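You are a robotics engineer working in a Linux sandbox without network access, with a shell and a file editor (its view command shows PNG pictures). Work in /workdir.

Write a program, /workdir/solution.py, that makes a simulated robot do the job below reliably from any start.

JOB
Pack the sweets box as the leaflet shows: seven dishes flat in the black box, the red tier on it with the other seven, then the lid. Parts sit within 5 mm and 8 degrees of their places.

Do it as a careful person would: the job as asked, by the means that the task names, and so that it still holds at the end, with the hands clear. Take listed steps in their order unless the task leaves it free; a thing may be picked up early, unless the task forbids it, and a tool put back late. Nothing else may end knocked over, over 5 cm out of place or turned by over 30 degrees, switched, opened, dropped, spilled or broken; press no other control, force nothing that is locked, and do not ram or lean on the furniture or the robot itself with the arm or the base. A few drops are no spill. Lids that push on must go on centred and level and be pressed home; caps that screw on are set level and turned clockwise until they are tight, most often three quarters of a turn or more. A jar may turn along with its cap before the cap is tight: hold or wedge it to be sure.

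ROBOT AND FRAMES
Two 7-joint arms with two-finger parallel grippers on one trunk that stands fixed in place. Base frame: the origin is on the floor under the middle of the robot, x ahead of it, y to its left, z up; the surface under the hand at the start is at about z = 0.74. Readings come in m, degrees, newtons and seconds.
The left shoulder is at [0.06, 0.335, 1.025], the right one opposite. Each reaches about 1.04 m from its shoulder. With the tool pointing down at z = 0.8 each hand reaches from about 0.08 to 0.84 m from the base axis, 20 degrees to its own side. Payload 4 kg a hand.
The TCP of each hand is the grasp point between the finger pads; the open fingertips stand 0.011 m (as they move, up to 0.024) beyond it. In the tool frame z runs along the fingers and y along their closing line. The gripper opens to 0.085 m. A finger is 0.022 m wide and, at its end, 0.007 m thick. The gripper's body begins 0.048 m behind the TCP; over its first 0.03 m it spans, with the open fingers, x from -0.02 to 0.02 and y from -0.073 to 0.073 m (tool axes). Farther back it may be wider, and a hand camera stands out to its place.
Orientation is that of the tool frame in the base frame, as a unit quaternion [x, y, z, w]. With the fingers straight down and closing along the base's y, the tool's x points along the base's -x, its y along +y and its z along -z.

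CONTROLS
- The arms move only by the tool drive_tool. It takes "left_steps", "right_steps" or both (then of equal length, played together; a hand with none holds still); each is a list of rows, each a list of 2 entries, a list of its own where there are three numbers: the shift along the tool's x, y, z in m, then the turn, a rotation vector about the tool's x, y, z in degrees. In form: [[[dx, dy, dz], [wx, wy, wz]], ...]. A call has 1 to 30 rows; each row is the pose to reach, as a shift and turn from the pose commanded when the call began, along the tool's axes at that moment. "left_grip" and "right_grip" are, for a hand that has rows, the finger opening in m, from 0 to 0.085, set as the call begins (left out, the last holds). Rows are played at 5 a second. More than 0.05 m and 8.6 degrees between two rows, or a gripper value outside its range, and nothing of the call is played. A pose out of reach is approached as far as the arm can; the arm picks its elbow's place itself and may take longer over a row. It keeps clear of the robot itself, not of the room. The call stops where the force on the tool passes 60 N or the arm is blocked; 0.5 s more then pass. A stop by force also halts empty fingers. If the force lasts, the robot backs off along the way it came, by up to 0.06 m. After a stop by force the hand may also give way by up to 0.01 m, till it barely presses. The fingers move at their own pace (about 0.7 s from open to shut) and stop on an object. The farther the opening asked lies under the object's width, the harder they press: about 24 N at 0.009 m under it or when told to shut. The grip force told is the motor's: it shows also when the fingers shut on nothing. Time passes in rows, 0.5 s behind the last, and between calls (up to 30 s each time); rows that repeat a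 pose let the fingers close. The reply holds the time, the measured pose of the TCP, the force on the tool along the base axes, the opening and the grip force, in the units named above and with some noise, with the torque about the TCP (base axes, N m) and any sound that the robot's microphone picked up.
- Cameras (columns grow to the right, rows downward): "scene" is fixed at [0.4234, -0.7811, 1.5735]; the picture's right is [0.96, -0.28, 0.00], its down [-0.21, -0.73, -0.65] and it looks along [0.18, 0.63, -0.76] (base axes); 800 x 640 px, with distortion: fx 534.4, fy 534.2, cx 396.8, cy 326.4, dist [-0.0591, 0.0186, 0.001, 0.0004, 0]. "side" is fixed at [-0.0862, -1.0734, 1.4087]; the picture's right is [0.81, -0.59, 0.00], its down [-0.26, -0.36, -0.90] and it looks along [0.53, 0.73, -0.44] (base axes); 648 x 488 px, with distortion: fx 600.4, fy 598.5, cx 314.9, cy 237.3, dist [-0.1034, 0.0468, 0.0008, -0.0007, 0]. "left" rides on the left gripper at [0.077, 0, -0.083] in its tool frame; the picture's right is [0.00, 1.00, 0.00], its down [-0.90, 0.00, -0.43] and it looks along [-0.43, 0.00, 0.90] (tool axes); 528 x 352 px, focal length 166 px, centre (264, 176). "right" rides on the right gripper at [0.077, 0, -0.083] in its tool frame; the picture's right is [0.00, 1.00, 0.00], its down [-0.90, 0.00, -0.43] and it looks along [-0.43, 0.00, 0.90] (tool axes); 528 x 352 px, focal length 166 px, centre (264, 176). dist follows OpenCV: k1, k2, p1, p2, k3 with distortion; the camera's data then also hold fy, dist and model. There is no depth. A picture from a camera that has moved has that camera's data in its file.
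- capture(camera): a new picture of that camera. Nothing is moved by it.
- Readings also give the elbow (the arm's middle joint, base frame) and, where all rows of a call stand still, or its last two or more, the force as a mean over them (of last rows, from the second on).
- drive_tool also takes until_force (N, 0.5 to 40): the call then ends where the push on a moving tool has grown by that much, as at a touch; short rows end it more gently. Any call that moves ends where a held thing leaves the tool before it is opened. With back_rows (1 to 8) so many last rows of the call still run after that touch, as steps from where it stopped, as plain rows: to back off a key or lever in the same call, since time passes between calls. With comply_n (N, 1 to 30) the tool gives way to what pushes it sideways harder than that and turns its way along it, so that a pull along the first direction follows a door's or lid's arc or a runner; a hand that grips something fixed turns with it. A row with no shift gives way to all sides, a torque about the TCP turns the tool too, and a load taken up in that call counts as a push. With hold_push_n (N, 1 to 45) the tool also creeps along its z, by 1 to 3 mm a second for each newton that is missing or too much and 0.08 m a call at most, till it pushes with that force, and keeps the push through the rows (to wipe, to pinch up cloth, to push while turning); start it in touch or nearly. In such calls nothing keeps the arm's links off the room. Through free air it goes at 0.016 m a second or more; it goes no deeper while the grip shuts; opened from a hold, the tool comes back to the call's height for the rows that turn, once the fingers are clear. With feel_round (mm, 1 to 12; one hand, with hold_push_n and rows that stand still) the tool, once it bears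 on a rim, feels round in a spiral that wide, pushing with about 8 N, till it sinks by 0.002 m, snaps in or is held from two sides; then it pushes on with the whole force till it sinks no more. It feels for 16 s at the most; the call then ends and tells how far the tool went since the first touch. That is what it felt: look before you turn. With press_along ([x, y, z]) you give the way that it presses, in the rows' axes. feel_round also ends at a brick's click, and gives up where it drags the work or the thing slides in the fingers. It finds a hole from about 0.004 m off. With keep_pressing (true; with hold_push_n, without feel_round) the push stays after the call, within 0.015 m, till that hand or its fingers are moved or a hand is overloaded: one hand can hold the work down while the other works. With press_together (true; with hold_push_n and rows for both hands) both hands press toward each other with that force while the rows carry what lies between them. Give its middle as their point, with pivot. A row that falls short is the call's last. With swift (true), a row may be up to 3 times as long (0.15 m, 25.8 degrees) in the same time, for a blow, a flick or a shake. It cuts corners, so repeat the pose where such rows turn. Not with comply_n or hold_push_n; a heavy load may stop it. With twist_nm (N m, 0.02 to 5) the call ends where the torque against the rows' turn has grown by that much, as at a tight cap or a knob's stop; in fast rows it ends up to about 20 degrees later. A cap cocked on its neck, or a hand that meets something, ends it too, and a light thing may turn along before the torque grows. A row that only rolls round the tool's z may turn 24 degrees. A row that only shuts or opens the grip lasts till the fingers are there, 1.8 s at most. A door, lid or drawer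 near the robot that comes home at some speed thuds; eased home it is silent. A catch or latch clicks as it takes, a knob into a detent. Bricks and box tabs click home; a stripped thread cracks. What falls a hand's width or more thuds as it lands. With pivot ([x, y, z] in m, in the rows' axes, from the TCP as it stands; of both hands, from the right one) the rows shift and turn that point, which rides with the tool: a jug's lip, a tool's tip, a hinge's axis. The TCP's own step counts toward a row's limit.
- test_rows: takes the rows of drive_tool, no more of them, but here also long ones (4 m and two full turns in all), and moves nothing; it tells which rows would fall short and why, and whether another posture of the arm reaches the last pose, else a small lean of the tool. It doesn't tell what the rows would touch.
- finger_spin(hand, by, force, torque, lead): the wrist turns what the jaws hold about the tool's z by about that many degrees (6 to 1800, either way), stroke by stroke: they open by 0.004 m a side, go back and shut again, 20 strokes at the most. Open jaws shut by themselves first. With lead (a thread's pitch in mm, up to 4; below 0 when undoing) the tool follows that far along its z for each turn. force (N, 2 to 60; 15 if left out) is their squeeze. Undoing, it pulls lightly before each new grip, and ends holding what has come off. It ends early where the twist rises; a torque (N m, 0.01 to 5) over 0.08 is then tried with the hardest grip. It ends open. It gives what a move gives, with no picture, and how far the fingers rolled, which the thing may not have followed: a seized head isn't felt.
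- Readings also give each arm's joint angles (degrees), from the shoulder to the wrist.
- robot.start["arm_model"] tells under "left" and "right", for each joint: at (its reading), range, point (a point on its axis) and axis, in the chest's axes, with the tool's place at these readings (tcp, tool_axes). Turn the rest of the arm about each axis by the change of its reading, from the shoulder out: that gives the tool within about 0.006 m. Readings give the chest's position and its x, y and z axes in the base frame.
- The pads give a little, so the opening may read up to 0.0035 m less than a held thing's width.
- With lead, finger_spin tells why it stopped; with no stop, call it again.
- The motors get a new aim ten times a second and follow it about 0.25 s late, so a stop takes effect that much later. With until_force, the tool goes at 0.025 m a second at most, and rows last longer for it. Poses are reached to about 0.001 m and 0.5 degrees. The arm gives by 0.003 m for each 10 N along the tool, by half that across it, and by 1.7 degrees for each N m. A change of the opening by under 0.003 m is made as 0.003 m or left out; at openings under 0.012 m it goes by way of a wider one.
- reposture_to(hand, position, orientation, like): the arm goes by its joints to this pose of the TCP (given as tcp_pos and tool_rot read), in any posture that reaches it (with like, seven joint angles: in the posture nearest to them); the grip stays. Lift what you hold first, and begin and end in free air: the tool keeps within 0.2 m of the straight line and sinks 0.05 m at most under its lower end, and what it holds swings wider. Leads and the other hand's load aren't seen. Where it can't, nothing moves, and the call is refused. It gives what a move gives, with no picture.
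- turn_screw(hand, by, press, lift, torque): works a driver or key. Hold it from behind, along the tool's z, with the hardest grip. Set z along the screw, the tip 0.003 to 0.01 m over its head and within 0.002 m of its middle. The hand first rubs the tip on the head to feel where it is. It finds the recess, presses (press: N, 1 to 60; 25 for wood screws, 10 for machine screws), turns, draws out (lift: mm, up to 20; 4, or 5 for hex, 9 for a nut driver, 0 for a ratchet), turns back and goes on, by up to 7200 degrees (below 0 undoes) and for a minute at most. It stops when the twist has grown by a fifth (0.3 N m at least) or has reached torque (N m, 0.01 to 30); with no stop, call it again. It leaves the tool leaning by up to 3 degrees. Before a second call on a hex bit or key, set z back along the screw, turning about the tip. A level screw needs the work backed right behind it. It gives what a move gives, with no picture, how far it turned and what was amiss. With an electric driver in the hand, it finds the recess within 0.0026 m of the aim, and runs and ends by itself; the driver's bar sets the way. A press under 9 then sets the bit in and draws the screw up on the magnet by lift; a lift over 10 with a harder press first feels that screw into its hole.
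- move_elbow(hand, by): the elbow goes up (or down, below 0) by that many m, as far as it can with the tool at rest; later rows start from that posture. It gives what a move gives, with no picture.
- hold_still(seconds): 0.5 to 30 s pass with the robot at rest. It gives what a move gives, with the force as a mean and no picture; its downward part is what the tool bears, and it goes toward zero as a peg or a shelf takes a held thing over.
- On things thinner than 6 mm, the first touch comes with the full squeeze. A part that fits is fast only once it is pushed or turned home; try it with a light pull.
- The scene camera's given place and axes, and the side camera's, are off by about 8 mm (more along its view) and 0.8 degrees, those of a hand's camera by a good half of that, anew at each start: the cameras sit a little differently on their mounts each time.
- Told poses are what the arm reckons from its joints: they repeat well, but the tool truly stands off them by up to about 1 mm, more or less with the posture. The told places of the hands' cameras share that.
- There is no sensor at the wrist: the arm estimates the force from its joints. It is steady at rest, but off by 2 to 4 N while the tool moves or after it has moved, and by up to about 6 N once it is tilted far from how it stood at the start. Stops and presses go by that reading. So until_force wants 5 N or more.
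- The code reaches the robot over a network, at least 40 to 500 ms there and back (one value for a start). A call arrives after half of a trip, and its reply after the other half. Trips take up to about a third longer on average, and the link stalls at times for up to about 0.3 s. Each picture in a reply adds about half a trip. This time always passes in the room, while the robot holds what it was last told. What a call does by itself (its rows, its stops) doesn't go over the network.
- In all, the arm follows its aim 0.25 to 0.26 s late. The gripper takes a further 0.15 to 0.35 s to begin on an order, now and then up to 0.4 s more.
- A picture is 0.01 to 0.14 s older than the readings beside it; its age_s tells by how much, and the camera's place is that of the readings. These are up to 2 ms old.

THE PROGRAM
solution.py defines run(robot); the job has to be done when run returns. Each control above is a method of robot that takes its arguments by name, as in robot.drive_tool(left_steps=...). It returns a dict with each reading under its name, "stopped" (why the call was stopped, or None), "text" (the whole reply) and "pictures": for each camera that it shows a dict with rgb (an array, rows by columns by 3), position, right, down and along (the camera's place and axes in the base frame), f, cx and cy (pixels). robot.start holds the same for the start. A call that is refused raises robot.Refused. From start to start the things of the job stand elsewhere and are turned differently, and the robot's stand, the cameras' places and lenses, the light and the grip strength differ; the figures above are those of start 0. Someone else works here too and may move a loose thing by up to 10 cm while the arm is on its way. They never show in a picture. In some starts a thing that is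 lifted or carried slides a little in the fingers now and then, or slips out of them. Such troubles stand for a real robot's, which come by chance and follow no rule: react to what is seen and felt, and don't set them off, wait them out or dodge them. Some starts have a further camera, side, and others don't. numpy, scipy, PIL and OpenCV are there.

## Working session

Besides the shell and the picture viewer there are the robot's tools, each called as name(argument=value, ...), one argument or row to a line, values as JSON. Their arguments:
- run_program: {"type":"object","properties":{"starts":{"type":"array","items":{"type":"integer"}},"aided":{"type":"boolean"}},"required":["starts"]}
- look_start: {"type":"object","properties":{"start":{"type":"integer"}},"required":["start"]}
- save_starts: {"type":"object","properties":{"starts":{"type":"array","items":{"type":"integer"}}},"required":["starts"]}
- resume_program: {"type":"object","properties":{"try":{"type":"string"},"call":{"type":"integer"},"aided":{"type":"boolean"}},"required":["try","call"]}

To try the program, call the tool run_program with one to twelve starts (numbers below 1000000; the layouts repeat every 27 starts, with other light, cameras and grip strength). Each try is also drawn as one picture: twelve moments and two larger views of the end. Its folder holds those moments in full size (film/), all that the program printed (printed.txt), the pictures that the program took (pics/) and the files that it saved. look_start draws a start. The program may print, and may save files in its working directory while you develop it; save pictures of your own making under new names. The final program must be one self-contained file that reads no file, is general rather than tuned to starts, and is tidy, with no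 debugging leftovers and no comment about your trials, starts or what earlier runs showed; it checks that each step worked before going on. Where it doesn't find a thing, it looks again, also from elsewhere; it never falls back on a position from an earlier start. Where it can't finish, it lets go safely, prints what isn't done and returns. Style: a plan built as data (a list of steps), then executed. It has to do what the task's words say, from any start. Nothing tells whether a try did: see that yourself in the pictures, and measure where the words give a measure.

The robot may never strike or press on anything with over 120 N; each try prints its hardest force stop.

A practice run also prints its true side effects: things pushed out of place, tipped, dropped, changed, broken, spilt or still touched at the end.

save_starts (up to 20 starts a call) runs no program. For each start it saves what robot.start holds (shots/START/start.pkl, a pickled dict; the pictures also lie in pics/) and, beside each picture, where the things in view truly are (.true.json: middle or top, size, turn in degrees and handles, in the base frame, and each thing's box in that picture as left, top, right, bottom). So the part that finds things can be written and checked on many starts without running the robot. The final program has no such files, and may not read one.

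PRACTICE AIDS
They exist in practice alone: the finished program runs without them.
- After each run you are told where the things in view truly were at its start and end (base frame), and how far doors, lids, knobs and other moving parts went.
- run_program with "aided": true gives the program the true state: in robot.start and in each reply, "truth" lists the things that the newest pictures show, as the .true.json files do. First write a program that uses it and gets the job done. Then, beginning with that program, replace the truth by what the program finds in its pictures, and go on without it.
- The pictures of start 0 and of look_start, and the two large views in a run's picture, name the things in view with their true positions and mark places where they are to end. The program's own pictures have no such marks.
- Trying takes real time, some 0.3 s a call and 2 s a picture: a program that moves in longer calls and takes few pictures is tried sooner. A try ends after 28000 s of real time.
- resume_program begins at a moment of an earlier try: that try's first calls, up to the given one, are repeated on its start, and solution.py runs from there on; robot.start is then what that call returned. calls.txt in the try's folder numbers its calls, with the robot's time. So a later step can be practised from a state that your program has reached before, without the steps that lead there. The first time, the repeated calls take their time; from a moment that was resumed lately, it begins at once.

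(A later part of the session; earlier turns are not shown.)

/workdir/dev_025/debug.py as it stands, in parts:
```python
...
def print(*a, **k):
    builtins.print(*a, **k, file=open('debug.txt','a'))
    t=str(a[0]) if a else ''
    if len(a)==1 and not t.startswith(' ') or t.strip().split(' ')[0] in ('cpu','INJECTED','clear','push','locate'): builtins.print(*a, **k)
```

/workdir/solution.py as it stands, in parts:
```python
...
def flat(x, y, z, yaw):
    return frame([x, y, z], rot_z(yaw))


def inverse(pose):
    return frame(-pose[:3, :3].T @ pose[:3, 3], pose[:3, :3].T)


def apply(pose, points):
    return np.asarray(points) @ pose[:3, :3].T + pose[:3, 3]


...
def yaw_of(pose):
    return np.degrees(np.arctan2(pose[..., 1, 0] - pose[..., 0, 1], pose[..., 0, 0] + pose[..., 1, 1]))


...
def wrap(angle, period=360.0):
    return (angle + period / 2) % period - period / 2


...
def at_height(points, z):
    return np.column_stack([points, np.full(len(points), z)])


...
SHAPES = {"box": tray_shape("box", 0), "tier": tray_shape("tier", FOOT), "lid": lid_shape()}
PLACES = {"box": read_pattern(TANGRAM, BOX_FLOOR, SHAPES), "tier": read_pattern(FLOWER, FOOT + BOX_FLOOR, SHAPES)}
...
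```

run_program(
  starts=[108,110,113,116,119,122,125,128,131,134],
  aided=false,
)

```text
start 108: the program ran to its end; ended at 948 s after 373 calls; force stops 0; side effects: none; picture: runs/026_start108/film.png
truly, at the start (base frame, m): sweets box middle [0.572, -0.074, 0.769], turned -90.0 degrees; upper tier middle [0.823, 0.083, 0.772], turned -87.0 degrees; sweets box lid middle [0.859, -0.14, 0.759], turned -97.0 degrees; red red date dish middle [0.522, 0.374, 0.762], turned 175.0 degrees; red red date dish middle [0.478, 0.2, 0.762], turned 97.0 degrees; green pumpkin seed dish middle [0.656, 0.096, 0.762], turned 12.0 degrees; blue dried plum dish middle [0.527, 0.066, 0.762], turned -1.0 degrees; white lotus seed dish middle [0.602, 0.238, 0.762], turned -30.0 degrees; yellow candied ginger dish middle [0.768, 0.27, 0.762], turned -159.0 degrees; yellow candied ginger dish middle [0.704, 0.361, 0.762], turned 8.0 degrees; teal melon seed dish middle [0.516, -0.28, 0.762], turned -164.0 degrees; teal melon seed dish middle [0.709, -0.462, 0.762], turned 18.0 degrees; purple longan dish middle [0.731, -0.329, 0.762], turned 93.0 degrees; purple longan dish middle [0.621, -0.338, 0.762], turned 30.0 degrees; pink peanut dish middle [0.578, -0.532, 0.762], turned -98.0 degrees; pink peanut dish middle [0.676, -0.222, 0.762], turned 18.0 degrees
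truly, at the end (base frame, m): sweets box middle [0.572, -0.074, 0.769], turned -89.0 degrees; upper tier middle [0.572, -0.074, 0.824], turned -89.0 degrees; sweets box lid middle [0.572, -0.074, 0.869], turned -89.0 degrees; red red date dish middle [0.617, -0.073, 0.768], turned -89.0 degrees; red red date dish middle [0.572, -0.03, 0.768], turned 0.0 degrees; green pumpkin seed dish middle [0.529, -0.119, 0.768], turned -89.0 degrees; blue dried plum dish middle [0.508, -0.053, 0.768], turned 91.0 degrees; white lotus seed dish middle [0.574, -0.116, 0.768], turned 1.0 degrees; yellow candied ginger dish middle [0.616, -0.139, 0.768], turned 1.0 degrees; yellow candied ginger dish middle [0.551, -0.074, 0.768], turned -89.0 degrees; teal melon seed dish middle [0.616, -0.128, 0.826], turned -90.0 degrees; teal melon seed dish middle [0.529, -0.019, 0.826], turned 90.0 degrees; purple longan dish middle [0.53, -0.13, 0.826], turned 90.0 degrees; purple longan dish middle [0.614, -0.019, 0.826], turned -89.0 degrees; pink peanut dish middle [0.635, -0.073, 0.826], turned -89.0 degrees; pink peanut dish middle [0.509, -0.075, 0.826], turned 91.0 degrees
move the green part: the fingers do not hold it
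move the orange part: the right arm was stopped in row 10 (right hand): the held thing left the tool; the commanded pose is now the measured one
The box is packed.

start 110: the program ran to its end; ended at 858 s after 359 calls; force stops 0; side effects: none; picture: runs/026_start110/film.png
truly, at the start (base frame, m): sweets box middle [0.588, 0.093, 0.769], turned 164.0 degrees; upper tier middle [0.834, 0.193, 0.772], turned -93.0 degrees; sweets box lid middle [0.839, -0.097, 0.759], turned -173.0 degrees; red red date dish middle [0.594, 0.542, 0.762], turned 159.0 degrees; red red date dish middle [0.468, 0.355, 0.762], turned 93.0 degrees; green pumpkin seed dish middle [0.67, 0.27, 0.762], turned 2.0 degrees; blue dried plum dish middle [0.522, 0.248, 0.762], turned 1.0 degrees; white lotus seed dish middle [0.599, 0.391, 0.762], turned 14.0 degrees; yellow candied ginger dish middle [0.556, 0.317, 0.762], turned -1.0 degrees; yellow candied ginger dish middle [0.773, 0.36, 0.762], turned 47.0 degrees; teal melon seed dish middle [0.721, -0.415, 0.762], turned 72.0 degrees; teal melon seed dish middle [0.668, -0.089, 0.762], turned 7.0 degrees; purple longan dish middle [0.808, -0.294, 0.762], turned -2.0 degrees; purple longan dish middle [0.507, -0.194, 0.762], turned 23.0 degrees; pink peanut dish middle [0.565, -0.325, 0.762], turned 104.0 degrees; pink peanut dish middle [0.568, -0.088, 0.762], turned 2.0 degrees
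truly, at the end (base frame, m): sweets box middle [0.588, 0.092, 0.769], turned 164.0 degrees; upper tier middle [0.589, 0.093, 0.824], turned -106.0 degrees; sweets box lid middle [0.589, 0.093, 0.869], turned 164.0 degrees; red red date dish middle [0.631, 0.081, 0.768], turned -106.0 degrees; red red date dish middle [0.601, 0.135, 0.768], turned -16.0 degrees; green pumpkin seed dish middle [0.533, 0.061, 0.768], turned -106.0 degrees; blue dried plum dish middle [0.533, 0.131, 0.768], turned 74.0 degrees; white lotus seed dish middle [0.577, 0.051, 0.768], turned -16.0 degrees; yellow candied ginger dish middle [0.612, 0.017, 0.768], turned -16.0 degrees; yellow candied ginger dish middle [0.567, 0.099, 0.768], turned -106.0 degrees; teal melon seed dish middle [0.615, 0.028, 0.826], turned -106.0 degrees; teal melon seed dish middle [0.563, 0.158, 0.826], turned 74.0 degrees; purple longan dish middle [0.533, 0.053, 0.826], turned 74.0 degrees; purple longan dish middle [0.644, 0.134, 0.826], turned -106.0 degrees; pink peanut dish middle [0.528, 0.11, 0.826], turned 74.0 degrees; pink peanut dish middle [0.65, 0.078, 0.826], turned -106.0 degrees
move the red part: the left arm was stopped in row 5 (left hand): the held thing left the tool; the commanded pose is now the measured one
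move the pink part: the fingers do not hold it
move the pink part: the right arm was stopped in row 9 (right hand): the held thing left the tool; the commanded pose is now the measured one
move the lid part: the right arm was stopped in row 9 (right hand): the held thing left the tool; the commanded pose is now the measured one
The box is packed.

start 113: the program ran to its end; ended at 611 s after 276 calls; force stops 0; side effects: none; picture: runs/026_start113/film.png
truly, at the start (base frame, m): sweets box middle [0.561, -0.086, 0.769], turned -91.0 degrees; upper tier middle [0.812, 0.036, 0.772], turned -84.0 degrees; sweets box lid middle [0.824, -0.214, 0.759], turned -9.0 degrees; red red date dish middle [0.494, 0.344, 0.762], turned 164.0 degrees; red red date dish middle [0.469, 0.166, 0.762], turned 92.0 degrees; green pumpkin seed dish middle [0.65, 0.082, 0.762], turned 9.0 degrees; blue dried plum dish middle [0.479, 0.052, 0.762], turned 5.0 degrees; white lotus seed dish middle [0.847, 0.202, 0.762], turned 92.0 degrees; yellow candied ginger dish middle [0.555, 0.127, 0.762], turned -2.0 degrees; yellow candied ginger dish middle [0.783, 0.324, 0.762], turned 52.0 degrees; teal melon seed dish middle [0.484, -0.511, 0.762], turned -94.0 degrees; teal melon seed dish middle [0.666, -0.278, 0.762], turned 1.0 degrees; purple longan dish middle [0.706, -0.408, 0.762], turned -98.0 degrees; purple longan dish middle [0.466, -0.256, 0.762], turned -86.0 degrees; pink peanut dish middle [0.572, -0.59, 0.762], turned -161.0 degrees; pink peanut dish middle [0.568, -0.243, 0.762], turned 46.0 degrees
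truly, at the end (base frame, m): sweets box middle [0.561, -0.086, 0.769], turned -91.0 degrees; upper tier middle [0.562, -0.086, 0.824], turned -91.0 degrees; sweets box lid middle [0.562, -0.086, 0.869], turned -1.0 degrees; red red date dish middle [0.606, -0.087, 0.768], turned -91.0 degrees; red red date dish middle [0.563, -0.042, 0.768], turned -1.0 degrees; green pumpkin seed dish middle [0.516, -0.13, 0.768], turned -91.0 degrees; blue dried plum dish middle [0.498, -0.063, 0.768], turned 89.0 degrees; white lotus seed dish middle [0.56, -0.129, 0.768], turned 90.0 degrees; yellow candied ginger dish middle [0.603, -0.152, 0.768], turned -1.0 degrees; yellow candied ginger dish middle [0.539, -0.086, 0.768], turned -89.0 degrees; teal melon seed dish middle [0.604, -0.142, 0.826], turned -91.0 degrees; teal melon seed dish middle [0.521, -0.03, 0.826], turned 88.0 degrees; purple longan dish middle [0.518, -0.141, 0.826], turned 89.0 degrees; purple longan dish middle [0.606, -0.033, 0.826], turned -91.0 degrees; pink peanut dish middle [0.625, -0.087, 0.826], turned -91.0 degrees; pink peanut dish middle [0.5, -0.087, 0.826], turned 89.0 degrees
The box is packed.

start 116: the program ran to its end; ended at 660 s after 277 calls; force stops 0; side effects: none; picture: runs/026_start116/film.png
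truly, at the start (base frame, m): sweets box middle [0.596, -0.02, 0.769], turned -177.0 degrees; upper tier middle [0.82, 0.091, 0.772], turned -88.0 degrees; sweets box lid middle [0.833, -0.122, 0.759], turned -93.0 degrees; red red date dish middle [0.592, 0.383, 0.762], turned 15.0 degrees; red red date dish middle [0.487, 0.26, 0.762], turned 87.0 degrees; green pumpkin seed dish middle [0.658, 0.146, 0.762], turned 4.0 degrees; blue dried plum dish middle [0.508, 0.141, 0.762], turned -12.0 degrees; white lotus seed dish middle [0.648, 0.259, 0.762], turned 1.0 degrees; yellow candied ginger dish middle [0.57, 0.218, 0.762], turned -6.0 degrees; yellow candied ginger dish middle [0.847, 0.292, 0.762], turned -20.0 degrees; teal melon seed dish middle [0.463, -0.439, 0.762], turned 14.0 degrees; teal melon seed dish middle [0.661, -0.19, 0.762], turned 14.0 degrees; purple longan dish middle [0.674, -0.452, 0.762], turned 176.0 degrees; purple longan dish middle [0.446, -0.202, 0.762], turned 75.0 degrees; pink peanut dish middle [0.767, -0.362, 0.762], turned 91.0 degrees; pink peanut dish middle [0.546, -0.192, 0.762], turned -93.0 degrees
truly, at the end (base frame, m): sweets box middle [0.597, -0.02, 0.769], turned -177.0 degrees; upper tier middle [0.597, -0.02, 0.824], turned -87.0 degrees; sweets box lid middle [0.597, -0.02, 0.869], turned -87.0 degrees; red red date dish middle [0.641, -0.017, 0.768], turned -87.0 degrees; red red date dish middle [0.594, 0.024, 0.768], turned 3.0 degrees; green pumpkin seed dish middle [0.554, -0.067, 0.768], turned -87.0 degrees; blue dried plum dish middle [0.532, -0.001, 0.768], turned 94.0 degrees; white lotus seed dish middle [0.6, -0.063, 0.768], turned 3.0 degrees; yellow candied ginger dish middle [0.574, -0.021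, 0.768], turned -87.0 degrees; yellow candied ginger dish middle [0.643, -0.082, 0.768], turned 3.0 degrees; teal melon seed dish middle [0.552, 0.033, 0.826], turned 93.0 degrees; teal melon seed dish middle [0.643, -0.072, 0.826], turned -87.0 degrees; purple longan dish middle [0.637, 0.037, 0.826], turned -87.0 degrees; purple longan dish middle [0.557, -0.077, 0.826], turned 93.0 degrees; pink peanut dish middle [0.534, -0.025, 0.826], turned 93.0 degrees; pink peanut dish middle [0.66, -0.017, 0.826], turned -86.0 degrees
The box is packed.

start 119: the program ran to its end; ended at 738 s after 292 calls; force stops 0; side effects: none; picture: runs/026_start119/film.png
truly, at the start (base frame, m): sweets box middle [0.569, -0.026, 0.769], turned -83.0 degrees; upper tier middle [0.846, 0.179, 0.772], turned -77.0 degrees; sweets box lid middle [0.86, -0.11, 0.759], turned -88.0 degrees; red red date dish middle [0.525, 0.367, 0.762], turned -5.0 degrees; red red date dish middle [0.489, 0.255, 0.762], turned 94.0 degrees; green pumpkin seed dish middle [0.671, 0.161, 0.762], turned 22.0 degrees; blue dried plum dish middle [0.5, 0.124, 0.762], turned -6.0 degrees; white lotus seed dish middle [0.646, 0.267, 0.762], turned 3.0 degrees; yellow candied ginger dish middle [0.781, 0.392, 0.762], turned 38.0 degrees; yellow candied ginger dish middle [0.664, 0.376, 0.762], turned 92.0 degrees; teal melon seed dish middle [0.63, -0.353, 0.762], turned -91.0 degrees; teal melon seed dish middle [0.635, -0.182, 0.762], turned -10.0 degrees; purple longan dish middle [0.779, -0.307, 0.762], turned 63.0 degrees; purple longan dish middle [0.513, -0.211, 0.762], turned 80.0 degrees; pink peanut dish middle [0.643, -0.433, 0.762], turned -160.0 degrees; pink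 peanut dish middle [0.511, -0.36, 0.762], turned -98.0 degrees
truly, at the end (base frame, m): sweets box middle [0.57, -0.026, 0.769], turned -83.0 degrees; upper tier middle [0.57, -0.026, 0.824], turned -84.0 degrees; sweets box lid middle [0.57, -0.025, 0.869], turned -84.0 degrees; red red date dish middle [0.614, -0.021, 0.768], turned -83.0 degrees; red red date dish middle [0.565, 0.017, 0.768], turned 6.0 degrees; green pumpkin seed dish middle [0.53, -0.076, 0.768], turned -83.0 degrees; blue dried plum dish middle [0.504, -0.012, 0.768], turned 97.0 degrees; white lotus seed dish middle [0.575, -0.069, 0.768], turned 7.0 degrees; yellow candied ginger dish middle [0.62, -0.087, 0.768], turned 6.0 degrees; yellow candied ginger dish middle [0.548, -0.029, 0.768], turned -83.0 degrees; teal melon seed dish middle [0.619, -0.075, 0.826], turned -84.0 degrees; teal melon seed dish middle [0.522, 0.024, 0.826], turned 96.0 degrees; purple longan dish middle [0.534, -0.085, 0.826], turned 96.0 degrees; purple longan dish middle [0.606, 0.034, 0.826], turned -84.0 degrees; pink peanut dish middle [0.632, -0.018, 0.826], turned -83.0 degrees; pink peanut dish middle [0.507, -0.034, 0.826], turned 96.0 degrees
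move the red part: it has been moved
The box is packed.

start 122: the program ran to its end; ended at 691 s after 279 calls; force stops 0; side effects: none; picture: runs/026_start122/film.png
truly, at the start (base frame, m): sweets box middle [0.6, 0.019, 0.769], turned -94.0 degrees; upper tier middle [0.83, 0.145, 0.772], turned -91.0 degrees; sweets box lid middle [0.841, -0.078, 0.759], turned 2.0 degrees; red red date dish middle [0.488, 0.376, 0.762], turned 2.0 degrees; red red date dish middle [0.476, 0.287, 0.762], turned 93.0 degrees; green pumpkin seed dish middle [0.639, 0.184, 0.762], turned 1.0 degrees; blue dried plum dish middle [0.521, 0.167, 0.762], turned 8.0 degrees; white lotus seed dish middle [0.633, 0.297, 0.762], turned 2.0 degrees; yellow candied ginger dish middle [0.563, 0.249, 0.762], turned -1.0 degrees; yellow candied ginger dish middle [0.721, 0.384, 0.762], turned 83.0 degrees; teal melon seed dish middle [0.495, -0.416, 0.762], turned 177.0 degrees; teal melon seed dish middle [0.834, -0.25, 0.762], turned -106.0 degrees; purple longan dish middle [0.78, -0.362, 0.762], turned -165.0 degrees; purple longan dish middle [0.464, -0.193, 0.762], turned -110.0 degrees; pink peanut dish middle [0.588, -0.418, 0.762], turned -68.0 degrees; pink peanut dish middle [0.664, -0.151, 0.762], turned 8.0 degrees
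truly, at the end (base frame, m): sweets box middle [0.601, 0.019, 0.769], turned -95.0 degrees; upper tier middle [0.601, 0.02, 0.824], turned -95.0 degrees; sweets box lid middle [0.601, 0.02, 0.869], turned -5.0 degrees; red red date dish middle [0.646, 0.016, 0.768], turned -95.0 degrees; red red date dish middle [0.606, 0.063, 0.768], turned -5.0 degrees; green pumpkin seed dish middle [0.554, -0.022, 0.768], turned -95.0 degrees; blue dried plum dish middle [0.54, 0.047, 0.768], turned 85.0 degrees; white lotus seed dish middle [0.598, -0.024, 0.768], turned -4.0 degrees; yellow candied ginger dish middle [0.64, -0.05, 0.768], turned -4.0 degrees; yellow candied ginger dish middle [0.579, 0.021, 0.768], turned -94.0 degrees; teal melon seed dish middle [0.64, -0.039, 0.826], turned -94.0 degrees; teal melon seed dish middle [0.563, 0.078, 0.826], turned 86.0 degrees; purple longan dish middle [0.555, -0.032, 0.826], turned 85.0 degrees; purple longan dish middle [0.648, 0.071, 0.826], turned -94.0 degrees; pink peanut dish middle [0.664, 0.016, 0.826], turned -95.0 degrees; pink peanut dish middle [0.539, 0.025, 0.826], turned 85.0 degrees
The box is packed.

start 125: the program ran to its end; ended at 762 s after 314 calls; force stops 0; side effects: none; picture: runs/026_start125/film.png
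truly, at the start (base frame, m): sweets box middle [0.551, -0.082, 0.769], turned -92.0 degrees; upper tier middle [0.814, 0.054, 0.772], turned -79.0 degrees; sweets box lid middle [0.814, -0.175, 0.759], turned -94.0 degrees; red red date dish middle [0.501, 0.298, 0.762], turned 26.0 degrees; red red date dish middle [0.463, 0.176, 0.762], turned 93.0 degrees; green pumpkin seed dish middle [0.635, 0.1, 0.762], turned 7.0 degrees; blue dried plum dish middle [0.513, 0.058, 0.762], turned 7.0 degrees; white lotus seed dish middle [0.62, 0.185, 0.762], turned 2.0 degrees; yellow candied ginger dish middle [0.726, 0.238, 0.762], turned 171.0 degrees; yellow candied ginger dish middle [0.656, 0.365, 0.762], turned -137.0 degrees; teal melon seed dish middle [0.583, -0.446, 0.762], turned -176.0 degrees; teal melon seed dish middle [0.672, -0.316, 0.762], turned 2.0 degrees; purple longan dish middle [0.692, -0.43, 0.762], turned 152.0 degrees; purple longan dish middle [0.457, -0.349, 0.762], turned 100.0 degrees; pink peanut dish middle [0.607, -0.583, 0.762], turned -135.0 degrees; pink peanut dish middle [0.548, -0.255, 0.762], turned 24.0 degrees
truly, at the end (base frame, m): sweets box middle [0.552, -0.082, 0.769], turned -92.0 degrees; upper tier middle [0.552, -0.082, 0.824], turned -92.0 degrees; sweets box lid middle [0.552, -0.082, 0.869], turned -92.0 degrees; red red date dish middle [0.596, -0.084, 0.768], turned -92.0 degrees; red red date dish middle [0.553, -0.038, 0.768], turned -2.0 degrees; green pumpkin seed dish middle [0.505, -0.125, 0.768], turned -92.0 degrees; blue dried plum dish middle [0.489, -0.058, 0.768], turned 87.0 degrees; white lotus seed dish middle [0.55, -0.125, 0.768], turned -2.0 degrees; yellow candied ginger dish middle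 [0.592, -0.149, 0.768], turned -2.0 degrees; yellow candied ginger dish middle [0.529, -0.082, 0.768], turned -93.0 degrees; teal melon seed dish middle [0.593, -0.139, 0.826], turned -92.0 degrees; teal melon seed dish middle [0.511, -0.025, 0.826], turned 88.0 degrees; purple longan dish middle [0.598, -0.029, 0.826], turned -92.0 degrees; purple longan dish middle [0.508, -0.135, 0.826], turned 87.0 degrees; pink peanut dish middle [0.615, -0.084, 0.826], turned -92.0 degrees; pink peanut dish middle [0.49, -0.079, 0.826], turned 88.0 degrees
move the pink part: the right arm was stopped in row 9 (right hand): the held thing left the tool; the commanded pose is now the measured one
The box is packed.

start 128: the program ran to its end; ended at 840 s after 361 calls; force stops 0; side effects: none; picture: runs/026_start128/film.png
truly, at the start (base frame, m): sweets box middle [0.578, -0.026, 0.769], turned -82.0 degrees; upper tier middle [0.848, 0.067, 0.772], turned -101.0 degrees; sweets box lid middle [0.84, -0.174, 0.759], turned -100.0 degrees; red red date dish middle [0.56, 0.359, 0.762], turned -5.0 degrees; red red date dish middle [0.525, 0.265, 0.762], turned 85.0 degrees; green pumpkin seed dish middle [0.661, 0.155, 0.762], turned -32.0 degrees; blue dried plum dish middle [0.521, 0.129, 0.762], turned -1.0 degrees; white lotus seed dish middle [0.733, 0.26, 0.762], turned -15.0 degrees; yellow candied ginger dish middle [0.872, 0.224, 0.762], turned -88.0 degrees; yellow candied ginger dish middle [0.779, 0.43, 0.762], turned -39.0 degrees; teal melon seed dish middle [0.438, -0.379, 0.762], turned 176.0 degrees; teal melon seed dish middle [0.682, -0.249, 0.762], turned -14.0 degrees; purple longan dish middle [0.573, -0.453, 0.762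], turned -178.0 degrees; purple longan dish middle [0.464, -0.259, 0.762], turned -178.0 degrees; pink peanut dish middle [0.605, -0.359, 0.762], turned 174.0 degrees; pink peanut dish middle [0.556, -0.265, 0.762], turned -109.0 degrees
truly, at the end (base frame, m): sweets box middle [0.578, -0.026, 0.769], turned -82.0 degrees; upper tier middle [0.578, -0.026, 0.824], turned -82.0 degrees; sweets box lid middle [0.578, -0.026, 0.869], turned -82.0 degrees; red red date dish middle [0.622, -0.02, 0.768], turned -82.0 degrees; red red date dish middle [0.572, 0.017, 0.768], turned 8.0 degrees; green pumpkin seed dish middle [0.54, -0.077, 0.768], turned -82.0 degrees; blue dried plum dish middle [0.513, -0.014, 0.768], turned 98.0 degrees; white lotus seed dish middle [0.584, -0.069, 0.768], turned 9.0 degrees; yellow candied ginger dish middle [0.558, -0.029, 0.768], turned -82.0 degrees; yellow candied ginger dish middle [0.63, -0.085, 0.768], turned 8.0 degrees; teal melon seed dish middle [0.528, 0.022, 0.826], turned 98.0 degrees; teal melon seed dish middle [0.629, -0.075, 0.826], turned -82.0 degrees; purple longan dish middle [0.613, 0.034, 0.826], turned -82.0 degrees; purple longan dish middle [0.546, -0.087, 0.826], turned 98.0 degrees; pink peanut dish middle [0.64, -0.016, 0.826], turned -82.0 degrees; pink peanut dish middle [0.516, -0.035, 0.826], turned 98.0 degrees
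move the yellow part: the fingers do not hold it
move the pink part: the right arm was stopped in row 8 (right hand): the held thing left the tool; the commanded pose is now the measured one
The box is packed.

start 131: the program ran to its end; ended at 663 s after 268 calls; force stops 0; side effects: none; picture: runs/026_start131/film.png
truly, at the start (base frame, m): sweets box middle [0.567, -0.006, 0.769], turned -98.0 degrees; upper tier middle [0.818, 0.089, 0.772], turned -92.0 degrees; sweets box lid middle [0.836, -0.15, 0.759], turned -161.0 degrees; red red date dish middle [0.565, 0.355, 0.762], turned 3.0 degrees; red red date dish middle [0.471, 0.286, 0.762], turned 88.0 degrees; green pumpkin seed dish middle [0.644, 0.239, 0.762], turned -10.0 degrees; blue dried plum dish middle [0.525, 0.143, 0.762], turned 3.0 degrees; white lotus seed dish middle [0.809, 0.386, 0.762], turned -39.0 degrees; yellow candied ginger dish middle [0.584, 0.494, 0.762], turned 44.0 degrees; yellow candied ginger dish middle [0.747, 0.25, 0.762], turned 61.0 degrees; teal melon seed dish middle [0.522, -0.479, 0.762], turned 138.0 degrees; teal melon seed dish middle [0.669, -0.214, 0.762], turned -3.0 degrees; purple longan dish middle [0.728, -0.426, 0.762], turned -132.0 degrees; purple longan dish middle [0.466, -0.195, 0.762], turned -168.0 degrees; pink peanut dish middle [0.469, -0.312, 0.762], turned 169.0 degrees; pink peanut dish middle [0.582, -0.221, 0.762], turned 101.0 degrees
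truly, at the end (base frame, m): sweets box middle [0.568, -0.006, 0.769], turned -98.0 degrees; upper tier middle [0.569, -0.006, 0.824], turned -98.0 degrees; sweets box lid middle [0.569, -0.006, 0.869], turned 172.0 degrees; red red date dish middle [0.613, -0.012, 0.768], turned -98.0 degrees; red red date dish middle [0.575, 0.037, 0.768], turned -9.0 degrees; green pumpkin seed dish middle [0.519, -0.045, 0.768], turned -98.0 degrees; blue dried plum dish middle [0.508, 0.025, 0.768], turned 82.0 degrees; white lotus seed dish middle [0.563, -0.048, 0.768], turned -9.0 degrees; yellow candied ginger dish middle [0.602, -0.078, 0.768], turned -8.0 degrees; yellow candied ginger dish middle [0.546, -0.003, 0.768], turned -98.0 degrees; teal melon seed dish middle [0.603, -0.066, 0.826], turned -98.0 degrees; teal melon seed dish middle [0.534, 0.055, 0.826], turned 81.0 degrees; purple longan dish middle [0.519, -0.053, 0.826], turned 81.0 degrees; purple longan dish middle [0.62, 0.043, 0.826], turned -98.0 degrees; pink peanut dish middle [0.631, -0.015, 0.826], turned -98.0 degrees; pink peanut dish middle [0.507, 0.003, 0.826], turned 81.0 degrees
The box is packed.

start 134: the program ran to its end; ended at 653 s after 282 calls; force stops 0; side effects: none; picture: runs/026_start134/film.png
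truly, at the start (base frame, m): sweets box middle [0.61, -0.035, 0.769], turned -87.0 degrees; upper tier middle [0.855, 0.129, 0.772], turned 101.0 degrees; sweets box lid middle [0.855, -0.127, 0.759], turned -90.0 degrees; red red date dish middle [0.519, 0.435, 0.762], turned -180.0 degrees; red red date dish middle [0.497, 0.273, 0.762], turned 91.0 degrees; green pumpkin seed dish middle [0.659, 0.132, 0.762], turned 12.0 degrees; blue dried plum dish middle [0.532, 0.106, 0.762], turned -2.0 degrees; white lotus seed dish middle [0.682, 0.35, 0.762], turned 40.0 degrees; yellow candied ginger dish middle [0.656, 0.248, 0.762], turned -10.0 degrees; yellow candied ginger dish middle [0.821, 0.35, 0.762], turned 111.0 degrees; teal melon seed dish middle [0.479, -0.35, 0.762], turned -164.0 degrees; teal melon seed dish middle [0.703, -0.209, 0.762], turned -12.0 degrees; purple longan dish middle [0.748, -0.379, 0.762], turned -8.0 degrees; purple longan dish middle [0.484, -0.222, 0.762], turned 12.0 degrees; pink peanut dish middle [0.488, -0.488, 0.762], turned 53.0 degrees; pink peanut dish middle [0.591, -0.186, 0.762], turned -172.0 degrees
truly, at the end (base frame, m): sweets box middle [0.61, -0.035, 0.769], turned -87.0 degrees; upper tier middle [0.611, -0.036, 0.824], turned 92.0 degrees; sweets box lid middle [0.611, -0.035, 0.869], turned -88.0 degrees; red red date dish middle [0.655, -0.033, 0.768], turned -87.0 degrees; red red date dish middle [0.609, 0.008, 0.768], turned 2.0 degrees; green pumpkin seed dish middle [0.567, -0.082, 0.768], turned -88.0 degrees; blue dried plum dish middle [0.545, -0.017, 0.768], turned 92.0 degrees; white lotus seed dish middle [0.612, -0.078, 0.768], turned 3.0 degrees; yellow candied ginger dish middle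 [0.656, -0.099, 0.768], turned 3.0 degrees; yellow candied ginger dish middle [0.587, -0.036, 0.768], turned -88.0 degrees; teal melon seed dish middle [0.655, -0.088, 0.826], turned -87.0 degrees; teal melon seed dish middle [0.565, 0.018, 0.826], turned 93.0 degrees; purple longan dish middle [0.57, -0.093, 0.826], turned 92.0 degrees; purple longan dish middle [0.649, 0.021, 0.826], turned -87.0 degrees; pink peanut dish middle [0.548, -0.039, 0.826], turned 93.0 degrees; pink peanut dish middle [0.674, -0.033, 0.826], turned -87.0 degrees
The box is packed.
```

View /workdir/runs/026_start110/film.png

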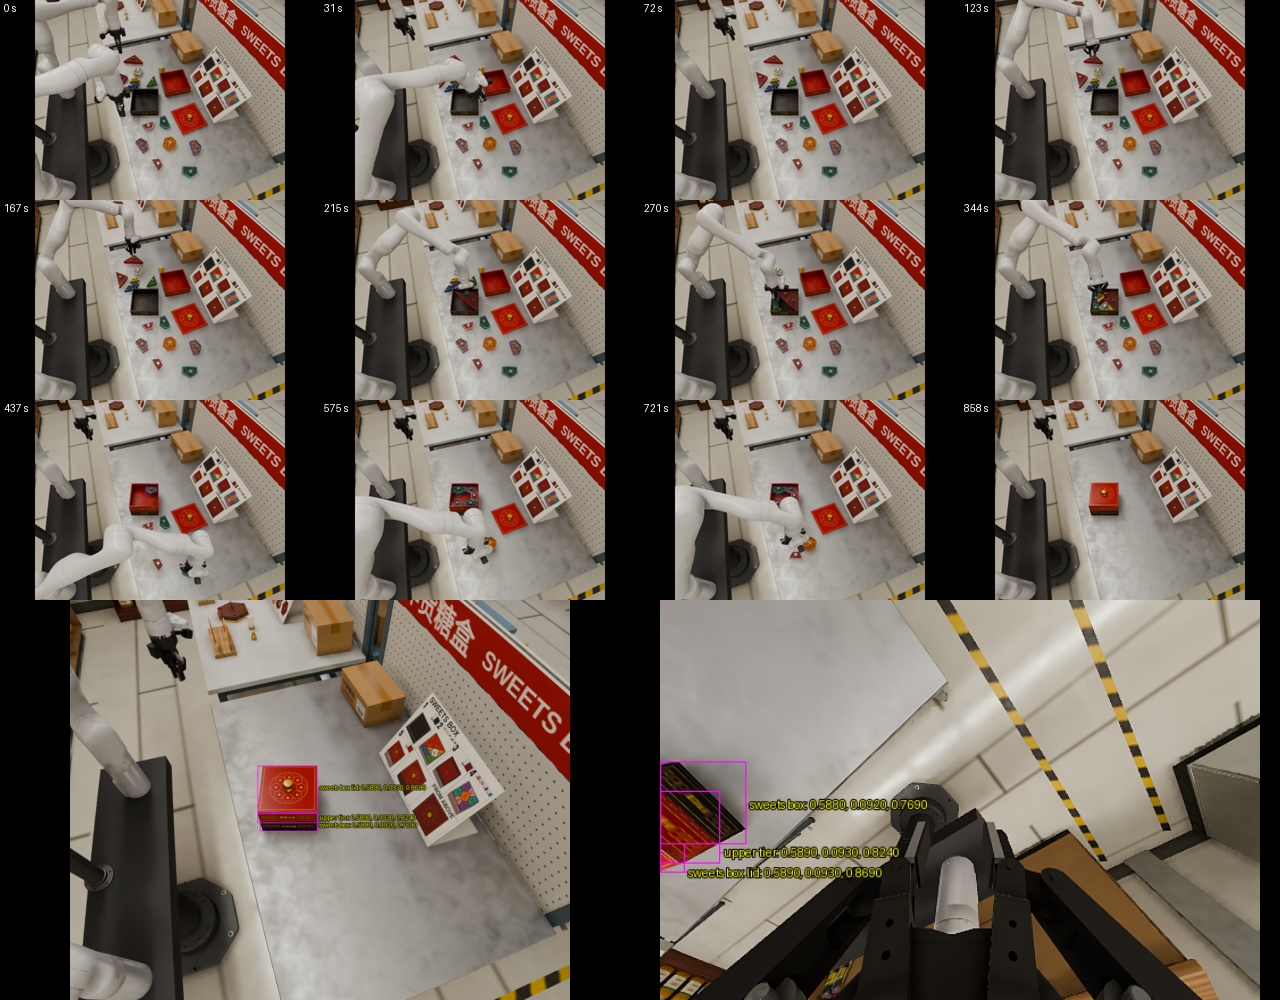

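```bash
cd /workdir; ls runs/026_start110 runs/026_start110/film; ls runs/026_start110/pics | tail -12; tail -5 runs/026_start110/calls.txt; ls start0 start0/pics
```

```text
runs/026_start110:
calls.txt
film
film.png
pics
printed.txt
solution.py

runs/026_start110/film:
00_0s.png
01_31s.png
02_72s.png
03_123s.png
04_167s.png
05_215s.png
06_270s.png
07_344s.png
08_437s.png
09_575s.png
10_721s.png
11_858s.png
384_right.json
384_right.png
386_right.json
386_right.png
392_right.json
392_right.png
397_right.json
397_right.png
399_right.json
399_right.png
402_right.json
402_right.png
355 846.9 s capture
356 851.2 s drive_tool
357 851.2 s capture
358 853.5 s drive_tool
359 858.3 s reposture_to
start0:
pics

start0/pics:
000_left.json
000_left.png
000_right.json
000_right.png
000_scene.json
000_scene.png
000_side.json
000_side.png
```

```bash
cd /workdir; cat > tmp/fin.py <<'EOF'
import sys,glob,json,numpy as np,cv2
tag=sys.argv[1]
tiles=[]
for run in sorted(glob.glob(f'/workdir/runs/{tag}_start*'),key=lambda r:int(r.split('start')[1])):
    pics=sorted(glob.glob(run+'/pics/*_left.png')+glob.glob(run+'/pics/*_right.png'),key=lambda p:int(p.split('/')[-1].split('_')[0]))
    best=None
    for p in pics[::-1]:
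        im=cv2.imread(p); hsv=cv2.cvtColor(im,cv2.COLOR_BGR2HSV)
        m=(abs(hsv[...,0].astype(int)-88)<10)&(hsv[...,1]>90)&(hsv[...,2]>40)
        if m[:260,140:390].sum()>700:
            best=im; break
    t=cv2.resize(best[20:330,100:430],None,fx=1.15,fy=1.15,interpolation=cv2.INTER_CUBIC)
    cv2.putText(t,run.split('_')[-1]+' '+p.split('/')[-1],(4,16),0,0.5,(0,255,255),1)
    tiles.append(t)
while len(tiles)%4: tiles.append(0*tiles[0])
cv2.imwrite('/workdir/tmp/m1.png',np.vstack([np.hstack(tiles[i:i+4]) for i in range(0,len(tiles),4)]))
EOF
OMP_NUM_THREADS=1 python3 tmp/fin.py 026
cat > tmp/meas.py <<'EOF'
import sys,numpy as np
sys.path.insert(0,'/workdir')
import solution as S
names="box tier lid red red green blue white yellow yellow teal teal purple purple pink pink".split()
for line in open(sys.argv[1]):
    st,rest=line.split(':'); v=np.array([[float(x) for x in t.split()] for t in rest.split(';')])
    byaw=-90+S.wrap(v[0,2]+90,90); tyaw=byaw+S.wrap(v[1,2]-byaw,90)
    F={'box':S.flat(v[0,0]/1e3,v[0,1]/1e3,0,byaw),'tier':S.flat(v[1,0]/1e3,v[1,1]/1e3,0,tyaw)}
    out=[]
    for n,(x,y,a) in zip(names[3:],v[3:]):
        tray='box' if n in('red','green','blue','white','yellow') else 'tier'
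        loc=S.apply(S.inverse(F[tray]),[x/1e3,y/1e3,0])[:2]
        best=9
        for k,pl in S.PLACES[tray]:
            if k==n:
                o=S.apply(pl,S.at_height(S.SHAPES[n].outline,0))[:,:2]
                best=min(best,np.linalg.norm((o.max(0)+o.min(0))/2-loc))
        out.append((best*1e3,abs(S.wrap(a-S.yaw_of(F[tray]),90))))
    out=np.array(out)
    print(st,'dishes: worst %.1f mm %.0f deg'%tuple(out.max(0)),'| tier %.1f mm %.0f deg | lid %.1f mm %.0f deg'%(np.linalg.norm(v[1,:2]-v[0,:2]),abs(S.wrap(v[1,2]-v[0,2],90)),np.linalg.norm(v[2,:2]-v[1,:2]),abs(S.wrap(v[2,2]-v[1,2],90))))
EOF
cat > tmp/t026.txt <<'EOF'
108:572 -74 -89;572 -74 -89;572 -74 -89;617 -73 -89;572 -30 0;529 -119 -89;508 -53 91;574 -116 1;616 -139 1;551 -74 -89;616 -128 -90;529 -19 90;530 -130 90;614 -19 -89;635 -73 -89;509 -75 91
110:588 92 164;589 93 -106;589 93 164;631 81 -106;601 135 -16;533 61 -106;533 131 74;577 51 -16;612 17 -16;567 99 -106;615 28 -106;563 158 74;533 53 74;644 134 -106;528 110 74;650 78 -106
113:561 -86 -91;562 -86 -91;562 -86 -1;606 -87 -91;563 -42 -1;516 -130 -91;498 -63 89;560 -129 90;603 -152 -1;539 -86 -89;604 -142 -91;521 -30 88;518 -141 89;606 -33 -91;625 -87 -91;500 -87 89
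116:597 -20 -177;597 -20 -87;597 -20 -87;641 -17 -87;594 24 3;554 -67 -87;532 -1 94;600 -63 3;574 -21 -87;643 -82 3;552 33 93;643 -72 -87;637 37 -87;557 -77 93;534 -25 93;660 -17 -86
119:570 -26 -83;570 -26 -84;570 -25 -84;614 -21 -83;565 17 6;530 -76 -83;504 -12 97;575 -69 7;620 -87 6;548 -29 -83;619 -75 -84;522 24 96;534 -85 96;606 34 -84;632 -18 -83;507 -34 96
122:601 19 -95;601 20 -95;601 20 -5;646 16 -95;606 63 -5;554 -22 -95;540 47 85;598 -24 -4;640 -50 -4;579 21 -94;640 -39 -94;563 78 86;555 -32 85;648 71 -94;664 16 -95;539 25 85
125:552 -82 -92;552 -82 -92;552 -82 -92;596 -84 -92;553 -38 -2;505 -125 -92;489 -58 87;550 -125 -2;592 -149 -2;529 -82 -93;593 -139 -92;511 -25 88;598 -29 -92;508 -135 87;615 -84 -92;490 -79 88
128:578 -26 -82;578 -26 -82;578 -26 -82;622 -20 -82;572 17 8;540 -77 -82;513 -14 98;584 -69 9;558 -29 -82;630 -85 8;528 22 98;629 -75 -82;613 34 -82;546 -87 98;640 -16 -82;516 -35 98
131:568 -6 -98;569 -6 -98;569 -6 172;613 -12 -98;575 37 -9;519 -45 -98;508 25 82;563 -48 -9;602 -78 -8;546 -3 -98;603 -66 -98;534 55 81;519 -53 81;620 43 -98;631 -15 -98;507 3 81
134:610 -35 -87;611 -36 92;611 -35 -88;655 -33 -87;609 8 2;567 -82 -88;545 -17 92;612 -78 3;656 -99 3;587 -36 -88;655 -88 -87;565 18 93;570 -93 92;649 21 -87;548 -39 93;674 -33 -87
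EOF
OMP_NUM_THREADS=1 python3 tmp/meas.py tmp/t026.txt
```

```text
108 dishes: worst 1.8 mm 1 deg | tier 0.0 mm 0 deg | lid 0.0 mm 0 deg
110 dishes: worst 2.4 mm 0 deg | tier 1.4 mm 0 deg | lid 0.0 mm 0 deg
113 dishes: worst 2.4 mm 2 deg | tier 1.0 mm 0 deg | lid 0.0 mm 0 deg
116 dishes: worst 2.0 mm 1 deg | tier 0.0 mm 0 deg | lid 0.0 mm 0 deg
119 dishes: worst 2.3 mm 1 deg | tier 0.0 mm 1 deg | lid 1.0 mm 0 deg
122 dishes: worst 2.1 mm 1 deg | tier 1.0 mm 0 deg | lid 0.0 mm 0 deg
125 dishes: worst 2.0 mm 1 deg | tier 0.0 mm 0 deg | lid 0.0 mm 0 deg
128 dishes: worst 3.1 mm 1 deg | tier 0.0 mm 0 deg | lid 0.0 mm 0 deg
131 dishes: worst 2.2 mm 1 deg | tier 1.0 mm 0 deg | lid 0.0 mm 0 deg
134 dishes: worst 3.2 mm 1 deg | tier 1.4 mm 1 deg | lid 1.0 mm 0 deg
```

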